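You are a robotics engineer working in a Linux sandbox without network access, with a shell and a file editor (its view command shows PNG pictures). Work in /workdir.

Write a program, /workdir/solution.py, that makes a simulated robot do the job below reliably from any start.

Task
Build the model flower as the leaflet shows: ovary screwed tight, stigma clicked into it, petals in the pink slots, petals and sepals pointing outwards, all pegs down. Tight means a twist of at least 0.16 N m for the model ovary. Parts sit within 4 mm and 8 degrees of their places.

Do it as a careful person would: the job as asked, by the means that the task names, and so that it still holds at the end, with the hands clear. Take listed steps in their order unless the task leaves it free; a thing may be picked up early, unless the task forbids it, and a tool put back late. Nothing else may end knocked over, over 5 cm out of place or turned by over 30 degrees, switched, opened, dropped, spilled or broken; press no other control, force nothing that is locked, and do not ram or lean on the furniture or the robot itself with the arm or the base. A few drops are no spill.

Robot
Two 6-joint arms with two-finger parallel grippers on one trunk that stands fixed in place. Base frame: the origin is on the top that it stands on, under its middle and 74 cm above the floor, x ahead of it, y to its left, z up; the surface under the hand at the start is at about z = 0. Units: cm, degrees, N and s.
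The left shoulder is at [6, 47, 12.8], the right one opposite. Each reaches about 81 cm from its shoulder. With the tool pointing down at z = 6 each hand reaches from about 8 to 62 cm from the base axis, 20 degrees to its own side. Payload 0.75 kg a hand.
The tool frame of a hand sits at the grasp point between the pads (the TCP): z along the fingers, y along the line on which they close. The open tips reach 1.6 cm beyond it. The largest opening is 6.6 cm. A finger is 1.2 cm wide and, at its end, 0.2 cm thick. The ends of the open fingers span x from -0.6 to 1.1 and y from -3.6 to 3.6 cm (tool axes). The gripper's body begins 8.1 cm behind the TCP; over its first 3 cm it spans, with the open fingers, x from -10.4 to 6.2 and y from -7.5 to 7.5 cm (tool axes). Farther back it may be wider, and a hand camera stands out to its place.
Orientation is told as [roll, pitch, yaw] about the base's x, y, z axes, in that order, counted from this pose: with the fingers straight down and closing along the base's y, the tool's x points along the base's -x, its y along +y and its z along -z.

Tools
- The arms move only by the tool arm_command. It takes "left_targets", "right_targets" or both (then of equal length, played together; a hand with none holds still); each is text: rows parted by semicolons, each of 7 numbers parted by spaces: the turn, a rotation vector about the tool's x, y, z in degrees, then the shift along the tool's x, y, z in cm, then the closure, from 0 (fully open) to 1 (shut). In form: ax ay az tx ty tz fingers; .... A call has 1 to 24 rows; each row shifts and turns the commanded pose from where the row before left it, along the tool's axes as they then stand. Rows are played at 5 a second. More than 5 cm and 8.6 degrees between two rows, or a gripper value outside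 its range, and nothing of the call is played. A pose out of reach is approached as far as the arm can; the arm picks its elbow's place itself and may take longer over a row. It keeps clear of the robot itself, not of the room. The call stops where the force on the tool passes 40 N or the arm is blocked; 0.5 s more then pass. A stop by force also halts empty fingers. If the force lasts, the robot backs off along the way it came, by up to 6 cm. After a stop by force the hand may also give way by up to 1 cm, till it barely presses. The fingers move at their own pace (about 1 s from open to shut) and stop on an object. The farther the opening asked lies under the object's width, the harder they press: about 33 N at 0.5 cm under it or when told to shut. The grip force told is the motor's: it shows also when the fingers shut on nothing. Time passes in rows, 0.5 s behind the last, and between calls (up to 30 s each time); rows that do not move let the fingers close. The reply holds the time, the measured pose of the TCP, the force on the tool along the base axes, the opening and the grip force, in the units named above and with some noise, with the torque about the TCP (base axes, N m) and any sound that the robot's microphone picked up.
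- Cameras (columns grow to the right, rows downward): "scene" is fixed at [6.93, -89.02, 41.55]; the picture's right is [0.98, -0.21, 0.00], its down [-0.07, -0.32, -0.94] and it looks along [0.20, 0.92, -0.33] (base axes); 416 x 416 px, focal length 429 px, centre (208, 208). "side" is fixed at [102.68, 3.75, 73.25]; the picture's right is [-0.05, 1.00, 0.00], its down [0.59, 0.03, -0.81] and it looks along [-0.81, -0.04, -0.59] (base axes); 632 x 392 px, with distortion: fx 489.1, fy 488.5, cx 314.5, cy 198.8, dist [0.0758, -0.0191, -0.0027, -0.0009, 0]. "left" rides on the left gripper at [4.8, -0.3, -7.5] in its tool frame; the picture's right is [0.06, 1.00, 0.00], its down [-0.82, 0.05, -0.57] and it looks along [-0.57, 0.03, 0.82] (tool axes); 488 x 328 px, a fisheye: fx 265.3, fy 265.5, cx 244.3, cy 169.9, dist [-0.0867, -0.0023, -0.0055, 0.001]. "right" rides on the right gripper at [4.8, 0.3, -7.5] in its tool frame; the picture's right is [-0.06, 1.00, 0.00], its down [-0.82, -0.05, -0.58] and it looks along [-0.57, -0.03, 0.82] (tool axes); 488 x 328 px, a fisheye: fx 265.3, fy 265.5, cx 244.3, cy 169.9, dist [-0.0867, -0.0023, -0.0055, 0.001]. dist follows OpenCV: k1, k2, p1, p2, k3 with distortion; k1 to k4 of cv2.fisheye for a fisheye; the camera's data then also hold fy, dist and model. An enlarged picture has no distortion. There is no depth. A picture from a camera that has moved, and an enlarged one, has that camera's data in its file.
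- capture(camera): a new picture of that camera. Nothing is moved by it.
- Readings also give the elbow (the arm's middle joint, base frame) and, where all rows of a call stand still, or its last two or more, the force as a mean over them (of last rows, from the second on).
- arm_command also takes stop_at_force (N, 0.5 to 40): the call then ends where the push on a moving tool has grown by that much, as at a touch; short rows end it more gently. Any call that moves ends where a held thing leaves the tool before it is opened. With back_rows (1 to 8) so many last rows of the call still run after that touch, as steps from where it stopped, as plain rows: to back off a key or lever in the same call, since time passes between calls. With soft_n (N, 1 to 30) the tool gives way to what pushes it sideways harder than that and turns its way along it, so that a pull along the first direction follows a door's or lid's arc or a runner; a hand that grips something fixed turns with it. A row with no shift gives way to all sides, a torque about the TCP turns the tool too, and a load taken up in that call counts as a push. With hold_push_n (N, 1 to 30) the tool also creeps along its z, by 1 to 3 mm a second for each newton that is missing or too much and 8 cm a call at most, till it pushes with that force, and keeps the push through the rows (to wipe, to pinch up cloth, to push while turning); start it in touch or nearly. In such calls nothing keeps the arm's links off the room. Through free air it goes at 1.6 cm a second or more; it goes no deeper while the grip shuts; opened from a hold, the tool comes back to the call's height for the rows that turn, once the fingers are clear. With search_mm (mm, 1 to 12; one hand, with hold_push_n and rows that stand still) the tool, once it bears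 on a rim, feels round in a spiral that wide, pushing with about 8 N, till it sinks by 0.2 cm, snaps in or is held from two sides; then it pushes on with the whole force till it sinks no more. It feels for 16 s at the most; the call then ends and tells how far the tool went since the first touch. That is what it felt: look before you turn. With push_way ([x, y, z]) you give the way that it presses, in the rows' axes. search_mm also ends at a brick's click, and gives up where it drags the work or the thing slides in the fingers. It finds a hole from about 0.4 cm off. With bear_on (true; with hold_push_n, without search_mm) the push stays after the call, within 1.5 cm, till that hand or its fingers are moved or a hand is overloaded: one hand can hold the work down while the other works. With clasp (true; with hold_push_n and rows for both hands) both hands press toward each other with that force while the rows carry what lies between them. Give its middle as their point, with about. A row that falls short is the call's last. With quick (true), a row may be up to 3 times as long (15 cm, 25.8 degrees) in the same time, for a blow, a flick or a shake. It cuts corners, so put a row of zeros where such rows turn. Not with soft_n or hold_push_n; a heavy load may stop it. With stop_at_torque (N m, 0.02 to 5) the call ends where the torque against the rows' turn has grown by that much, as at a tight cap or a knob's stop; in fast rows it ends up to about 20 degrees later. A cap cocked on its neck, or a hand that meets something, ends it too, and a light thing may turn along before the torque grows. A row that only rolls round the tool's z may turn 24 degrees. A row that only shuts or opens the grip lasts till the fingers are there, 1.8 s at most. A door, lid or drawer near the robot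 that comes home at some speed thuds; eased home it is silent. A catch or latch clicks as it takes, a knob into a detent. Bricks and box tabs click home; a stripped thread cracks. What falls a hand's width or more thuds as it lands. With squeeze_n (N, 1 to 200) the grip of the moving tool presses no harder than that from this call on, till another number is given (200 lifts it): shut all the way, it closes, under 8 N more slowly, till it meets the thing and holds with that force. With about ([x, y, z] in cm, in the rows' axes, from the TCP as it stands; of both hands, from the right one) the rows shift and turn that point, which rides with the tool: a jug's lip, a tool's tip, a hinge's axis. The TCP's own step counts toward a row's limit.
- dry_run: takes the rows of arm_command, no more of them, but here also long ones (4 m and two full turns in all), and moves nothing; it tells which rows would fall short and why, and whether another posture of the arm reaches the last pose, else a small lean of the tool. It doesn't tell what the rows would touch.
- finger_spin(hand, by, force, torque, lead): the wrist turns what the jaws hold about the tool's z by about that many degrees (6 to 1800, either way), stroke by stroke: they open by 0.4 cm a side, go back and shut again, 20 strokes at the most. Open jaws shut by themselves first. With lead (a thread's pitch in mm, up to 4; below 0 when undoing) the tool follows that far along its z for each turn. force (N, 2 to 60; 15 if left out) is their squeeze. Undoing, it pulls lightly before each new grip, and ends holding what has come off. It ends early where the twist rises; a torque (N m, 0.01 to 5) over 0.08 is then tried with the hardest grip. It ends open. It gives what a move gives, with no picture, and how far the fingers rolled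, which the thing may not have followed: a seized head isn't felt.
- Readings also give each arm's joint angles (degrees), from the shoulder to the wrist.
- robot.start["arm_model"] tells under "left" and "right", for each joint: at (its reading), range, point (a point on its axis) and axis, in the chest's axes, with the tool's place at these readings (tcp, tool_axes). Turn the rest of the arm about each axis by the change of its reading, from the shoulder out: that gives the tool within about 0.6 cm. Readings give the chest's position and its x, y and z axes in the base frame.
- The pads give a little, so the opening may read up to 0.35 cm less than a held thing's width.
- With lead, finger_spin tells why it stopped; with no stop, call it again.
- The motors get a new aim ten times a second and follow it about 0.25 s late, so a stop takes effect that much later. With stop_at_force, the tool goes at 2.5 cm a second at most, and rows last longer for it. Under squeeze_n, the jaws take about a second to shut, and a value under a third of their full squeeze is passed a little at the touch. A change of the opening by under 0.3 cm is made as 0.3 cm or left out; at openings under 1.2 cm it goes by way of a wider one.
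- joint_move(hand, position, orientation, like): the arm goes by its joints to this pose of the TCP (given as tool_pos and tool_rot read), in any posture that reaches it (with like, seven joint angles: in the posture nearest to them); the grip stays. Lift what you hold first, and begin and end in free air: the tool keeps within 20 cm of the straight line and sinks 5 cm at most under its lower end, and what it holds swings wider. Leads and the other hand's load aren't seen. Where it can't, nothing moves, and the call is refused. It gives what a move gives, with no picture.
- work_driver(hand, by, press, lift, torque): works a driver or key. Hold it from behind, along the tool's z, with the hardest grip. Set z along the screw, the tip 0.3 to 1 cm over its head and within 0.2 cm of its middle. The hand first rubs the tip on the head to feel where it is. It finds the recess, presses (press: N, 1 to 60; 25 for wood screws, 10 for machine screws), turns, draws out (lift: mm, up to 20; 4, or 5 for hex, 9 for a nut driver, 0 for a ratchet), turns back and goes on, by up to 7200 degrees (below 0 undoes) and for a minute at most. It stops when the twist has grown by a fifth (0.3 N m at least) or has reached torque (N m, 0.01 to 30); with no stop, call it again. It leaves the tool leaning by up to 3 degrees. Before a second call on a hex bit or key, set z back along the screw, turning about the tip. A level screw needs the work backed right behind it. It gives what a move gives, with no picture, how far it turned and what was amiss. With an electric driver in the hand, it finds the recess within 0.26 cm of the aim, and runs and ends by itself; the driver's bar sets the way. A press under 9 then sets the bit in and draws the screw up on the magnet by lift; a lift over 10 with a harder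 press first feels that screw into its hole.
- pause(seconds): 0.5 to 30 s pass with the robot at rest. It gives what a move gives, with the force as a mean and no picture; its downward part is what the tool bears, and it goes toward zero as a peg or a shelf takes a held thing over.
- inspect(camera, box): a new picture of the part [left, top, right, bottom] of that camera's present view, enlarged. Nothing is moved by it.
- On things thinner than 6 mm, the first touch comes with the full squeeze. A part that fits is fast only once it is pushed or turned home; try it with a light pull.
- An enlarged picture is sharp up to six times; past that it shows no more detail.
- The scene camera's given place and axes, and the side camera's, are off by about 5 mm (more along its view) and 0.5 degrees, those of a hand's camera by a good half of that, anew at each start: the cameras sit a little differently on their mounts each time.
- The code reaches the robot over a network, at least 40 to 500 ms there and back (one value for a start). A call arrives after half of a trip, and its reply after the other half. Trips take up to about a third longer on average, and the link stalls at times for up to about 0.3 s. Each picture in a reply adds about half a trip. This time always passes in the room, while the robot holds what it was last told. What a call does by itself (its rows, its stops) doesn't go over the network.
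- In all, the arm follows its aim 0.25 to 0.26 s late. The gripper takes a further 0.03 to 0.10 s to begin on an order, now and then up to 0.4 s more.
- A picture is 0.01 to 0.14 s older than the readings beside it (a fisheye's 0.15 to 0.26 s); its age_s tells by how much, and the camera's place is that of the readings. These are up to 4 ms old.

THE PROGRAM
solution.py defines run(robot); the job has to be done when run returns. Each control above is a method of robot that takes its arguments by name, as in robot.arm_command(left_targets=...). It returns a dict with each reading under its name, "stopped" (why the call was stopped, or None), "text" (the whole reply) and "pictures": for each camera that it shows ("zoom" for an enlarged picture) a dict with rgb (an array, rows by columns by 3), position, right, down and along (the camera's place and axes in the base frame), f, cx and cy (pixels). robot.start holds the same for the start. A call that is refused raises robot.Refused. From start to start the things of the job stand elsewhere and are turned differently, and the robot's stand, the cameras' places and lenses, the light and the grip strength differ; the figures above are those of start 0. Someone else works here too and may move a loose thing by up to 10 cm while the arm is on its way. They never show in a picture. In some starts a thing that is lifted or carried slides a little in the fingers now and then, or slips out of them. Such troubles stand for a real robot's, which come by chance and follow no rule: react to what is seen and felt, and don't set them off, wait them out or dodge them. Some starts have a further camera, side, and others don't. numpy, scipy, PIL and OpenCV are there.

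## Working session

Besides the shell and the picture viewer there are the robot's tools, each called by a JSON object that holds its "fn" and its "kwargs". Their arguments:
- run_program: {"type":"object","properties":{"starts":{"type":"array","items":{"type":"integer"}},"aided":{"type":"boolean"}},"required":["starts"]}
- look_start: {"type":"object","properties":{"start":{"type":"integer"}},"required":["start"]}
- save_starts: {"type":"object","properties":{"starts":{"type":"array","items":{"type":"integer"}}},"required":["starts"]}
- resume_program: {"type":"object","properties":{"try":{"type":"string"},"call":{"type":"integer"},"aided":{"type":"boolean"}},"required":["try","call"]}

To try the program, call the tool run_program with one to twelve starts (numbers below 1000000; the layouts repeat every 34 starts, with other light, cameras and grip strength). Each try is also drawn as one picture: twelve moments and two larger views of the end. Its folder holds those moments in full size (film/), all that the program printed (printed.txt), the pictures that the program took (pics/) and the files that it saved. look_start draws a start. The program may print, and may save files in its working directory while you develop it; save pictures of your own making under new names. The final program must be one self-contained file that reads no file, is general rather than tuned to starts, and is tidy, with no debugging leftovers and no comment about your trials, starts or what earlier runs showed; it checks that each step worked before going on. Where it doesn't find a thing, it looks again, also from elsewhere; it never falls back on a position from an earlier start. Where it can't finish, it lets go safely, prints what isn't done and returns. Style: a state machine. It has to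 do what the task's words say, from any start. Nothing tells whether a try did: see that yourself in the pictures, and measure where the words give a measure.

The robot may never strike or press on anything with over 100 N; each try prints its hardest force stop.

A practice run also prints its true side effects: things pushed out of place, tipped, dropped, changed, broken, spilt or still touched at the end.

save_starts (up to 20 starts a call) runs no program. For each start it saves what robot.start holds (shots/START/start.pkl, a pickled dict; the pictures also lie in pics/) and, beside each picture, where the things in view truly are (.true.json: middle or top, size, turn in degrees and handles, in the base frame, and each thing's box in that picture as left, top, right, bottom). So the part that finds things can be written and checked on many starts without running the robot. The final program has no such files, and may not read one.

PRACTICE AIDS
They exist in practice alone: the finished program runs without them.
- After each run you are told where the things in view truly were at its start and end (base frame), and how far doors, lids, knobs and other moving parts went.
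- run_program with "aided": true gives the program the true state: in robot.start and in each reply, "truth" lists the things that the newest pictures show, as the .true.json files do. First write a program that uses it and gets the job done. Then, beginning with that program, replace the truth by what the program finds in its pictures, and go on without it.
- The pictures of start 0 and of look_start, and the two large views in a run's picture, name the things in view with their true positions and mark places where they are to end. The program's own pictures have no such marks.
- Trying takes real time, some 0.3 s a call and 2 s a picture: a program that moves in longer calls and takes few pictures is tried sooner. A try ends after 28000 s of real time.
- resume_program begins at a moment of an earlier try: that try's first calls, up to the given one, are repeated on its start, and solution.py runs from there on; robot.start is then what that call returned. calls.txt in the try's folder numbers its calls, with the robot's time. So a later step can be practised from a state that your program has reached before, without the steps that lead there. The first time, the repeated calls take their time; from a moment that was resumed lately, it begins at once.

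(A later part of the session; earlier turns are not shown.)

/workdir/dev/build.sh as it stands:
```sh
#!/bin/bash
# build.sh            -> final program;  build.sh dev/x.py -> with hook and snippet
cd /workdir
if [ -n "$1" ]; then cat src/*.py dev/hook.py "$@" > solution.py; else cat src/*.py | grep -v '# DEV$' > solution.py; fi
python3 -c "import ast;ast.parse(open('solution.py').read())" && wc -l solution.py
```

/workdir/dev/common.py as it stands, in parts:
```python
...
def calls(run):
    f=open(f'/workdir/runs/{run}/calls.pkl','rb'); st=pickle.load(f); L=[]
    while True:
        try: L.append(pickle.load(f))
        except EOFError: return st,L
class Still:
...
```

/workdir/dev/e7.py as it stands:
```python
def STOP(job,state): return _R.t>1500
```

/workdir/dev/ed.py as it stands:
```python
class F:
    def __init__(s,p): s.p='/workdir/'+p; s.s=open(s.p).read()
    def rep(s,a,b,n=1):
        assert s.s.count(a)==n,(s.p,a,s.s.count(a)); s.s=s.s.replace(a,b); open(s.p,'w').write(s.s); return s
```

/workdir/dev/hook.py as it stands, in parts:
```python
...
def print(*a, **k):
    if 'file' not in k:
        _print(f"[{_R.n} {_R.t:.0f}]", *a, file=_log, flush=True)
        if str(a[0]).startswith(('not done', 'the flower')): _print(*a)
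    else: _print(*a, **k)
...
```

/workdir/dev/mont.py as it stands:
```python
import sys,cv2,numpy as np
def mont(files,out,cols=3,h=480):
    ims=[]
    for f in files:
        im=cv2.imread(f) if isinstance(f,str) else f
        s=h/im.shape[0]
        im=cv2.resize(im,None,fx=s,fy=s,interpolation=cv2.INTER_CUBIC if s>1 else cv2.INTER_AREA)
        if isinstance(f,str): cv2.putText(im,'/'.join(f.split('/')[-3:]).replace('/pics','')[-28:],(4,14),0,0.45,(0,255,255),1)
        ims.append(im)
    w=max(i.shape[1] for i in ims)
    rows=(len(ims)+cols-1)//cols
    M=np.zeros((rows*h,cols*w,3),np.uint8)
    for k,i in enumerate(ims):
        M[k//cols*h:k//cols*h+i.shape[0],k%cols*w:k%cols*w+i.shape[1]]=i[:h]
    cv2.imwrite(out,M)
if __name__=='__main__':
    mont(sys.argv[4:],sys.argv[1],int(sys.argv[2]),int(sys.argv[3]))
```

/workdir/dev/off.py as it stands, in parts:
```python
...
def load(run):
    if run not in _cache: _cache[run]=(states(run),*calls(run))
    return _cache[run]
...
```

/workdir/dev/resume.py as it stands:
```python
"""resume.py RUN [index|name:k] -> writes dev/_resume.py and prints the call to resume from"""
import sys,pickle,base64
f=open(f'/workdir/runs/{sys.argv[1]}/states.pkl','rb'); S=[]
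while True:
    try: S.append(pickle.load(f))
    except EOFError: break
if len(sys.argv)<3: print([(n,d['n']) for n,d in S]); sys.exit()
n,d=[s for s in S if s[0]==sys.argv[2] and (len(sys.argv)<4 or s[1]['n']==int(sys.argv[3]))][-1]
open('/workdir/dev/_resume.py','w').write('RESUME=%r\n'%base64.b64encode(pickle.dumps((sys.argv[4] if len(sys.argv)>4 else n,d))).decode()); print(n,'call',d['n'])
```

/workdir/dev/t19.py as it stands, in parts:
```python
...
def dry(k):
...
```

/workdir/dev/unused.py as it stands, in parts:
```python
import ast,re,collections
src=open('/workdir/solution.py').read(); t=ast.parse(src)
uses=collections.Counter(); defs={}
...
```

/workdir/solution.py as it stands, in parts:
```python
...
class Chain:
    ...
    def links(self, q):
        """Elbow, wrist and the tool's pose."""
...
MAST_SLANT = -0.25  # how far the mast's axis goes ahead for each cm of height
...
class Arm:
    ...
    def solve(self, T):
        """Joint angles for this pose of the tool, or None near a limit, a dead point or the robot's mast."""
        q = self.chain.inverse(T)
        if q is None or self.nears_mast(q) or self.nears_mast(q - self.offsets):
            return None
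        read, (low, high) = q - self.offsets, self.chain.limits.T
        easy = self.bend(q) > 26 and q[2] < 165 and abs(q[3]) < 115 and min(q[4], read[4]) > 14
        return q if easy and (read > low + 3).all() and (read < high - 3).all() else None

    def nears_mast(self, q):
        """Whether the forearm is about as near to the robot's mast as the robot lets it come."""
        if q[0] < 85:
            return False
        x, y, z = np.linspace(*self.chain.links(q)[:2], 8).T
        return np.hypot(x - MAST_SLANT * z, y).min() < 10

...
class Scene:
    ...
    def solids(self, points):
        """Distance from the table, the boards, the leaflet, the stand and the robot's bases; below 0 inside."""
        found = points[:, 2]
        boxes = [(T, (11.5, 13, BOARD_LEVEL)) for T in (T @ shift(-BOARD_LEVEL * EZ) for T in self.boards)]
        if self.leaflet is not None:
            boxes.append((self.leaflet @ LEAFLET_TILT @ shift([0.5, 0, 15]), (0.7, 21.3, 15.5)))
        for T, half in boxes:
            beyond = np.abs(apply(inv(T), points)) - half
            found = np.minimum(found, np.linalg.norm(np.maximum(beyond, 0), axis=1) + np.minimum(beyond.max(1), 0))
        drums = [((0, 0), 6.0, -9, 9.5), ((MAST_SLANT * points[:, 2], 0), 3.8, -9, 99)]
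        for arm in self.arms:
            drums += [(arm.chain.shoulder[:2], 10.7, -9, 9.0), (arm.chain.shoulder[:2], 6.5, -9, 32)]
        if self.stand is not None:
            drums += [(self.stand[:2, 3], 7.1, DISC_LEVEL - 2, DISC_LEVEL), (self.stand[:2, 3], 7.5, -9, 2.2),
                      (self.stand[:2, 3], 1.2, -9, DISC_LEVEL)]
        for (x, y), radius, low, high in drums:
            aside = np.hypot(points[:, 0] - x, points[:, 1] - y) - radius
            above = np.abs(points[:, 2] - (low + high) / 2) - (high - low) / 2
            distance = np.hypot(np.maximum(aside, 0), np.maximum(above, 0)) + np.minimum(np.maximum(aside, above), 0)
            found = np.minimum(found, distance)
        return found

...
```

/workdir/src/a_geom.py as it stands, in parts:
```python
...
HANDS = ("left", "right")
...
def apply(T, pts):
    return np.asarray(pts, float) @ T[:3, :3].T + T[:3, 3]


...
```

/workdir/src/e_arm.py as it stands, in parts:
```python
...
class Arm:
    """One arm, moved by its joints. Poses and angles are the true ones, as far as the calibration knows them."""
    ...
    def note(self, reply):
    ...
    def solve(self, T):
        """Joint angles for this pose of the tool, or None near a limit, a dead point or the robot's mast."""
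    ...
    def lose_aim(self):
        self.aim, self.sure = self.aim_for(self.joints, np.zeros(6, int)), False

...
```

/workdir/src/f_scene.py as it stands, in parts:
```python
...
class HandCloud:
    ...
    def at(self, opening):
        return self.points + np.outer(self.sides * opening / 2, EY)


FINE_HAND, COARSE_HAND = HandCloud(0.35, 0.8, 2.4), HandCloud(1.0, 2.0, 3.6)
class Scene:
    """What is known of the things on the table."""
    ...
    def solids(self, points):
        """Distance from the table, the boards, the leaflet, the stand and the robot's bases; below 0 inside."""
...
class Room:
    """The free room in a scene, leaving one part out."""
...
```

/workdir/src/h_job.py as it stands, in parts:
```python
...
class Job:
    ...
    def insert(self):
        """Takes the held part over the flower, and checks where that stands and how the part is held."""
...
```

```bash
cd /workdir && cat dev/common.py | head -20; cat > dev/t97.py <<'E'
from common import *
st,out=pickle.load(open('runs/050_start4147/dry.pkl','rb'))
arms={h:Arm(Still(st),h) for h in HANDS}
D=pickle.load(open('/tmp/mast.pkl','rb'))
sc=Scene(list(arms.values())); room=Room(sc); R=[]
for h,T,why in D:
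    if 'body' in why and arms[h].solve(T) is not None:
        P=apply(T,FINE_HAND.at(6.6)); R.append((sc.solids(P+[0,0,.25])-FINE_HAND.pads).min())
R=np.sort(R)[::-1]; print(len(R),R[:12].round(2))
E
python3 dev/t97.py; time python3 dev/t19.py > /tmp/t19_new.txt; cut -c1-200 /tmp/t19_new.txt
```

```text
import sys,os,pickle,glob,json,time
sys.path.insert(0,'/workdir/dev')
from mont import mont
for _f in sorted(glob.glob('/workdir/src/*.py')): exec(compile(open(_f).read(),_f,'exec'))
np.set_printoptions(precision=3,suppress=True,linewidth=170)
DOWN=np.diag([-1.,1,-1])
def campose(p): 
    U,_,V=np.linalg.svd(np.column_stack([p['right'],p['down'],p['along']])); return pose(U@V,p['position'])
def toolcam(st,h):
    m=st['arm_model'][h]; U,_,V=np.linalg.svd(np.array(m['tool_axes']).T)
    return inv(pose(U@V,np.array(m['tcp'])+st['chest position']))@campose(st['pictures'][h])
def save(name,rgb): cv2.imwrite('/workdir/view/'+name+'.png',np.ascontiguousarray(rgb[...,::-1]))
def calls(run):
    f=open(f'/workdir/runs/{run}/calls.pkl','rb'); st=pickle.load(f); L=[]
    while True:
        try: L.append(pickle.load(f))
        except EOFError: return st,L
class Still:
    def __init__(s,st): s.start=st
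def shots(run):
204 [ 0.51  0.35  0.13  0.13  0.13 -0.23 -0.24 -0.3  -0.4  -0.41 -0.41 -0.44]
0 [62, 54] | ova l0/-60:2.7 | pet l0/-30:3.5 l-180/10:4.5R l-180/20:5.0R | sti r0/-105:9.2R (14s)
1 [55, 56] | ova l0/-105:7.1R | sep r90/40:4.1 r0/-40:5.3 r-90/50:5.0 (13s)
2 [51, 53] | sep r-90/-50:2.8 | sti r0/50:14.6 (14s)
3 [48, 59] | ova l0/50:5.5 | sep r90/50:4.9 | sta r0/50:3.1 r0/-60:11.5R l0/50:3.9 (14s)
4 [56, 52] | ova l0/90:6.9R (13s)
5 [53, 52] | ova l0/50:2.9 (12s)
6 [54, 50] | sep r-90/105:14.0R r-90/50:5.6 r90/120:14.3R r90/40:6.2 (16s)
7 [54, 49] | ova l0/50:4.5 (13s)
8 [57, 53] | pet l0/-30:4.3 (12s)
9 [58, 54] | ova l0/-90:7.5R | pet l0/-30:2.7 | sti r0/105:7.6R (13s)
10 [52, 52] (12s)
11 [51, 54] (12s)
12 [52, 51] (12s)
13 [50, 54] | ova l0/105:7.2R | pet l0/-0:3.9 (14s)
14 [55, 55] (13s)
15 [55, 49] (14s)
16 [46, 58] | ova l0/-60:4.7 | sti r0/50:2.9 | sta r0/50:5.1 r0/40:4.2 (11s)
17 [54, 54] | ova l0/50:2.6 (11s)
18 [56, 53] | pet l0/-40:4.4 (11s)
19 [54, 55] | sep r90/-40:6.3 | sti r0/50:4.5 (16s)
20 [56, 55] | pet l0/-0:4.0 (13s)
21 [51, 50] (14s)
22 [48, 56] | ova l0/-60:3.3 (12s)
23 [59, 53] | ova l0/-90:6.9R | pet l-180/10:4.5R (12s)
24 [50, 53] | ova l0/-60:4.5 | pet l0/-60:7.3R | sti r0/90:7.3R (14s)
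25 [50, 59] | sta r0/50:2.6 r0/-60:11.7R l0/50:4.1 (11s)
26 [49, 53] | ova l0/-105:7.3R | sep r-90/-30:5.6 r-90/90:11.1R r-90/50:5.5 (15s)
27 [57, 55] (13s)
28 [52, 54] | sep r-90/160:18.9R r90/-140:13.6R r-90/50:5.5 (15s)
29 [56, 51] (12s)
30 [53, 53] (12s)
31 [56, 52] | ova l0/50:3.8 | sti r0/120:18.7R r0/90:7.3R (18s)
32 [62, 49] | sep r90/-30:3.3 | pet l0/-40:6.4 l0/-30:4.0 (13s)
33 [50, 61] | ova l0/90:6.9R | sti r0/120:8.2R | sta r0/50:3.7 r0/50:2.5 r0/50:11.4R l0/50:3.9 (14s)
real	3m54.734s
user	7m23.651s
sys	0m0.886s
```

```bash
cd /workdir && dev/build.sh dev/e7.py && python3 - <<'E'
s=open('/workdir/solution.py').read()
s=s.replace("if q is None or self.nears_mast(q) or self.nears_mast(q - self.offsets):","if q is None or q[0] > 93 and self.side * self.chain.links(q)[1][1] < 0:")
s=s.replace("((0, 0), 6.0, -9, 9.5), ((MAST_SLANT * points[:, 2], 0), 3.8, -9, 99)","((0, 0), 5.6, -9, 9.0), ((MAST_SLANT * points[:, 2], 0), 2.6, -9, 99)")
s+="\ndef STOP(job,state): return job.tight or _R.t>600\n"
open('/workdir/solution.py','w').write(s)
E
```

```text
2345 solution.py
```

{"fn": "run_program", "kwargs": {"starts": [4147], "aided": true}}

```text
start 4147: the program ran to its end; ended at 269 s after 130 calls; force stops 0; side effects: none; picture: runs/051_start4147/film.png
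truly, at the start (base frame, cm): flower model stand middle [33.8, 6.9, 6.3], turned -47.0 degrees; model petal middle [23.9, 48.2, 0.5], turned 81.0 degrees; model sepal middle [26.3, -13.6, 2.0], turned -88.0 degrees; model stamen middle [41.7, -13.2, 4.8], turned -88.0 degrees; model petal middle [27.4, 33.5, 2.8], turned -90.0 degrees; model sepal middle [26.4, -18.6, 2.0], turned -88.0 degrees; model stamen middle [41.8, -18.2, 4.8], turned -88.0 degrees; model petal middle [27.4, 24.9, 2.8], turned -90.0 degrees; model sepal middle [26.6, -23.6, 2.0], turned -88.0 degrees; model stamen middle [42.0, -23.2, 4.8], turned -88.0 degrees; model petal middle [38.4, 42.1, 2.8], turned -90.0 degrees; model sepal middle [15.8, -23.8, 0.9], turned -170.0 degrees; model stamen middle [42.1, -28.2, 4.8], turned -88.0 degrees; model petal middle [38.4, 33.5, 2.8], turned -90.0 degrees; model sepal middle [27.3, -35.6, 2.0], turned -5.0 degrees; model stamen middle [42.3, -33.2, 4.8], turned -88.0 degrees
truly, at the end (base frame, cm): flower model stand middle [33.8, 6.9, 6.3], turned -47.0 degrees; model petal middle [23.9, 48.2, 0.5], turned 81.0 degrees; model sepal middle [26.3, -13.6, 2.0], turned -88.0 degrees; model stamen middle [41.7, -13.2, 4.8], turned -88.0 degrees; model petal middle [27.4, 33.5, 2.8], turned -90.0 degrees; model sepal middle [26.4, -18.6, 2.0], turned -88.0 degrees; model stamen middle [41.8, -18.2, 4.8], turned -88.0 degrees; model petal middle [27.4, 24.9, 2.8], turned -90.0 degrees; model sepal middle [26.6, -23.6, 2.0], turned -88.0 degrees; model stamen middle [42.0, -23.2, 4.8], turned -88.0 degrees; model petal middle [38.4, 42.1, 2.8], turned -90.0 degrees; model sepal middle [15.8, -23.8, 0.9], turned -170.0 degrees; model stamen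 middle [42.1, -28.2, 4.8], turned -88.0 degrees; model petal middle [38.4, 33.5, 2.8], turned -90.0 degrees; model sepal middle [27.3, -35.6, 2.0], turned -5.0 degrees; model stamen middle [42.3, -33.2, 4.8], turned -88.0 degrees
t 269.2 calls 130 pics 37
```

```bash
cd /workdir && cut -c1-170 runs/051_start4147/log.txt | grep -v "sight_stand\|trim" | tail -50
```

```text
[0 0] CALIBRATE
[31 53]   cpu 9.32
[31 53]   cal [34.73  6.38 11.2   0.    0.    6.69] [-2.72 -0.55  0.18  7.06 -2.07 -0.31] [ 0.81 -0.09  0.29 -3.99 -2.06  0.97]
[31 53] SURVEY
[52 93]   cpu 24.14
[52 93]   missing {} boards 2 leaflet True
[52 93] CHOOSE
[52 93] FETCH ovary [44.4 21.7  4. ] [ 1.  0. -0.] left 0/90 6.92 RELAY
[55 116]     sight_part pic 25 q 0.99 t 0.99 seen 1.00 n1 [-0.25 -0.   -0.08 -0.65 -0.71  2.87]
[60 125]     opening 3.48
[60 125] CARRY
[61 125]     sight_held True pic 26 q 0.96 t 0.96 seen 0.92 n1 [-0.02  0.03  0.03  0.38  1.11  0.21]
[61 125] LAY_DOWN
[66 135] CHOOSE
[66 135] FETCH ovary [21.9 -3.6  1.8] [ 1. -0. -0.] right 0/50 1.95 
[69 142]     sight_part pic 27 q 0.98 t 0.98 seen 1.00 n1 [ 0.16 -0.35  0.03  0.19 -2.87 -0.87]
[69 142]     opening 6.59
[69 142] CHOOSE
[69 142] FETCH ovary [21.5 -3.8  1.9] [ 1.   0.  -0.1] right 0/50 2.02 
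[71 146]     sight_part pic 28 q 0.94 t 0.94 seen 1.00 n1 [-0.2  -0.1  -0.05  0.2  -0.39 -2.95]
[76 156]     opening 3.5
[76 156] CARRY
[77 156]     sight_held True pic 29 q 0.88 t 0.88 seen 1.00 n1 [-0.04 -0.02  0.06 -0.22  0.24 -0.18]
[77 156] INSERT
[80 163]     sight_held True pic 30 q 0.99 t 0.99 seen 1.00 n1 [ 0.04 -0.   -0.03  0.24  0.62  0.28]
[80 163] ALIGN
[83 166]     sight_held True pic 31 q 0.95 t 0.95 seen 1.00 n1 [ 0.02 -0.01 -0.04 -0.03 -0.06  0.03]
[84 168] SEAT
[87 172] ovary seated 0.44
[89 175] VERIFY
[90 175]     sight_fitted ovary True pic 32 q 0.98 t 0.98 seen 1.00 n1 [-0.02 -0.01  0.39 -0.28  0.14 -1.26]
[90 175] CHOOSE
[90 175] SCREW
[92 177]     sight_fitted ovary True pic 33 q 0.99 t 0.99 seen 1.00 n1 [-0.04 -0.01  0.43  0.1  -0.17 -0.38]
[99 200] SCREW
[101 202]     sight_fitted ovary True pic 34 q 0.98 t 0.98 seen 1.00 n1 [ 0.02 -0.04  0.33 -0.11  0.35 -0.4 ]
[106 220] SCREW
[108 222]     sight_fitted ovary True pic 35 q 1.00 t 1.00 seen 1.00 n1 [ 0.03 -0.03  0.22  0.22  0.44 -0.19]
[112 239] SCREW
[114 240]     sight_fitted ovary True pic 36 q 0.99 t 0.99 seen 1.00 n1 [ 0.03 -0.03  0.12  0.2   0.4   0.25]
[118 253] STOPPED stopped in row 7 (left hand): the torque grew by the amount asked; the commanded pose is now the measured one
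[118 253] TIGHTEN
[120 254]     sight_fitted ovary True pic 37 q 0.98 t 0.98 seen 1.00 n1 [-0.02 -0.    0.03 -0.15  0.59  0.49]
[125 262] twist 0.2 [0.09 0.09 0.11 0.1 ]
[126 264] twist 0.27 [0.09 0.09 0.11 0.1 ]
[127 265] twist 0.26 [0.09 0.09 0.11 0.1 ]
[128 266] twist 0.31 [0.09 0.09 0.11 0.1 ]
[130 269] END
```

```bash
cd /workdir && python3 dev/resume.py 051_start4147 fetch 66 recover && cat > dev/e15.py <<'E'
_load0=_load
def _load(robot,d):
    job=_load0(robot,d)
    for a in job.arms: a.note(robot.start); a.lose_aim()
    job.arms[1].sure=True; job.arm=job.arms[0]; job.parked={job.arms[1]}
    return job
def STOP(job,state): return state.__name__=='carry' or _R.t>400
E
dev/build.sh dev/_resume.py dev/e15.py
```

```text
fetch call 66
2352 solution.py
```

{"fn": "resume_program", "kwargs": {"try": "048_start4147", "call": 69}}

```text
start 4147: the program ran to its end; ended at 178 s after 25 calls; force stops 0; side effects: bloom ovary is still touched; picture: runs/052_start4147/film.png
truly, at the start (base frame, cm): flower model stand middle [33.8, 6.9, 6.3], turned -47.0 degrees; model petal middle [23.9, 48.2, 0.5], turned 81.0 degrees; model sepal middle [26.3, -13.6, 2.0], turned -88.0 degrees; model stamen middle [41.7, -13.2, 4.8], turned -88.0 degrees; model petal middle [27.4, 33.5, 2.8], turned -90.0 degrees; model sepal middle [26.4, -18.6, 2.0], turned -88.0 degrees; model stamen middle [41.8, -18.2, 4.8], turned -88.0 degrees; model petal middle [27.4, 24.9, 2.8], turned -90.0 degrees; model sepal middle [26.6, -23.6, 2.0], turned -88.0 degrees; model stamen middle [42.0, -23.2, 4.8], turned -88.0 degrees; model petal middle [38.4, 42.1, 2.8], turned -90.0 degrees; model sepal middle [15.8, -23.8, 0.9], turned -170.0 degrees; model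 stamen middle [42.1, -28.2, 4.8], turned -88.0 degrees; model petal middle [38.4, 33.5, 2.8], turned -90.0 degrees; model sepal middle [27.3, -35.6, 2.0], turned -5.0 degrees; model stamen middle [42.3, -33.2, 4.8], turned -88.0 degrees
truly, at the end (base frame, cm): flower model stand middle [33.8, 6.9, 6.3], turned -47.0 degrees; model petal middle [23.9, 48.2, 0.5], turned 81.0 degrees; model sepal middle [26.3, -13.6, 2.0], turned -88.0 degrees; model stamen middle [41.7, -13.2, 4.8], turned -88.0 degrees; model petal middle [27.4, 33.5, 2.8], turned -90.0 degrees; model sepal middle [26.4, -18.6, 2.0], turned -88.0 degrees; model stamen middle [41.8, -18.2, 4.8], turned -88.0 degrees; model petal middle [27.4, 24.9, 2.8], turned -90.0 degrees; model sepal middle [26.6, -23.6, 2.0], turned -88.0 degrees; model stamen middle [42.0, -23.2, 4.8], turned -88.0 degrees; model petal middle [38.4, 42.1, 2.8], turned -90.0 degrees; model sepal middle [15.8, -23.8, 0.9], turned -170.0 degrees; model stamen middle [42.1, -28.2, 4.8], turned -88.0 degrees; model petal middle [38.4, 33.5, 2.8], turned -90.0 degrees; model sepal middle [27.3, -35.6, 2.0], turned -5.0 degrees; model stamen middle [42.3, -33.2, 4.8], turned -88.0 degrees
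t 177.5 calls 25 pics 7
```

```bash
cd /workdir && cut -c1-170 runs/052_start4147/log.txt | tail -40; python3 - <<'E'
import sys; sys.path.insert(0,'/workdir/dev')
from common import *
st,L=calls('052_start4147')
for n,kw,o in L[:6]:
    print(n, o if isinstance(o,str) else (o['left_tool_pos'],o['left_joint angles'],[l for l in o['text'].splitlines() if 'reach' in l]))
E
```

```text
[0 0] RECOVER
[4 141] INSPECT
[6 144]     sight_stand True pic 1 q 0.94 t 0.88 seen 1.00 n1 [-0.03 -0.04  0.    0.18  0.14 -0.1 ]
[8 147]     sight_stand True pic 2 q 0.93 t 0.88 seen 1.00 n1 [0.05 0.02 0.01 0.22 0.25 0.03]
[10 150]     sight_stand True pic 3 q 0.97 t 0.95 seen 1.00 n1 [-0.02  0.02 -0.04  0.14 -0.71  0.22]
[12 154]     sight_stand True pic 4 q 0.94 t 0.86 seen 1.00 n1 [ 0.   -0.01  0.11 -0.01 -0.15 -0.18]
[14 157]     sight_stand True pic 5 q 0.96 t 0.93 seen 1.00 n1 [ 0.02 -0.03 -0.15 -0.4   0.78  0.2 ]
[14 157]   fitted Counter() loose [('petal', array([39.1, 41.6,  2.8])), ('petal', array([28.1, 24.4,  2.8])), ('petal', array([28.1, 33. ,  2.8])), ('petal', array([24.5
[14 157] CHOOSE
[14 157] FETCH ovary [21.9 -3.6  1.8] [ 1. -0. -0.] right 0/50 2.22 
[17 164]     sight_part pic 6 q 0.84 t 0.84 seen 1.00 n10 [ 0.07  1.06  1.03 60.62 -6.26  0.7 ]
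[17 164]     opening 6.59
[17 164] CHOOSE
[17 164] FETCH ovary [21.2 -4.1  1.8] [ 1.   0.  -0.1] right 0/50 2.59 
[19 168]     sight_part pic 7 q 0.97 t 0.97 seen 1.00 n1 [-0.15 -0.11 -0.06 -0.99 -0.71 -1.97]
[22 172]     trim 1 True [-0.24 -0.24 -0.09 -0.32 -0.26  0.31] -> [-0.2   0.   -0.11  0.49 -0.41  0.86]
[23 174]     trim 0 True [-0.04 -0.06  0.06  0.12  0.03  0.24] -> [-0.04 -0.06  0.06  0.12  0.03  0.24]
[25 178]     opening 3.44
[25 178] END
arm_command ([17.02, -5.78, 11.08], [94.9, 50.2, 0.0, 48.8, -51.6, 98.6, 87.8], [])
arm_command ([17.02, -5.77, 11.05], [94.9, 50.3, 0.0, 48.8, -51.6, 98.6, 87.8], ["left hand out of reach, approached as far as the arm can: row 1 (row 1: the arm would meet the robot's body; short by 0.8 cm and 1.0 degrees)"])
arm_command ([18.71, -5.21, 14.06], [93.1, 46.3, 0.0, 50.0, -51.7, 98.2, 88.7], [])
joint_move ([18.73, -5.24, 14.04], [93.1, 46.3, 0.0, 50.1, -51.7, 98.0, 88.8], [])
arm_command ([30.84, 12.56, 31.14], [57.5, 12.5, 0.0, 57.9, -7.2, 104.2, 0.2], [])Traceback (most recent call last):
  File "<stdin>", line 5, in <module>
KeyError: 'left_tool_pos'
```

```bash
cd /workdir; dev/build.sh dev/e7.py; rm -rf /tmp/src_053; cp -r src /tmp/src_053
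```

```text
2345 solution.py
```

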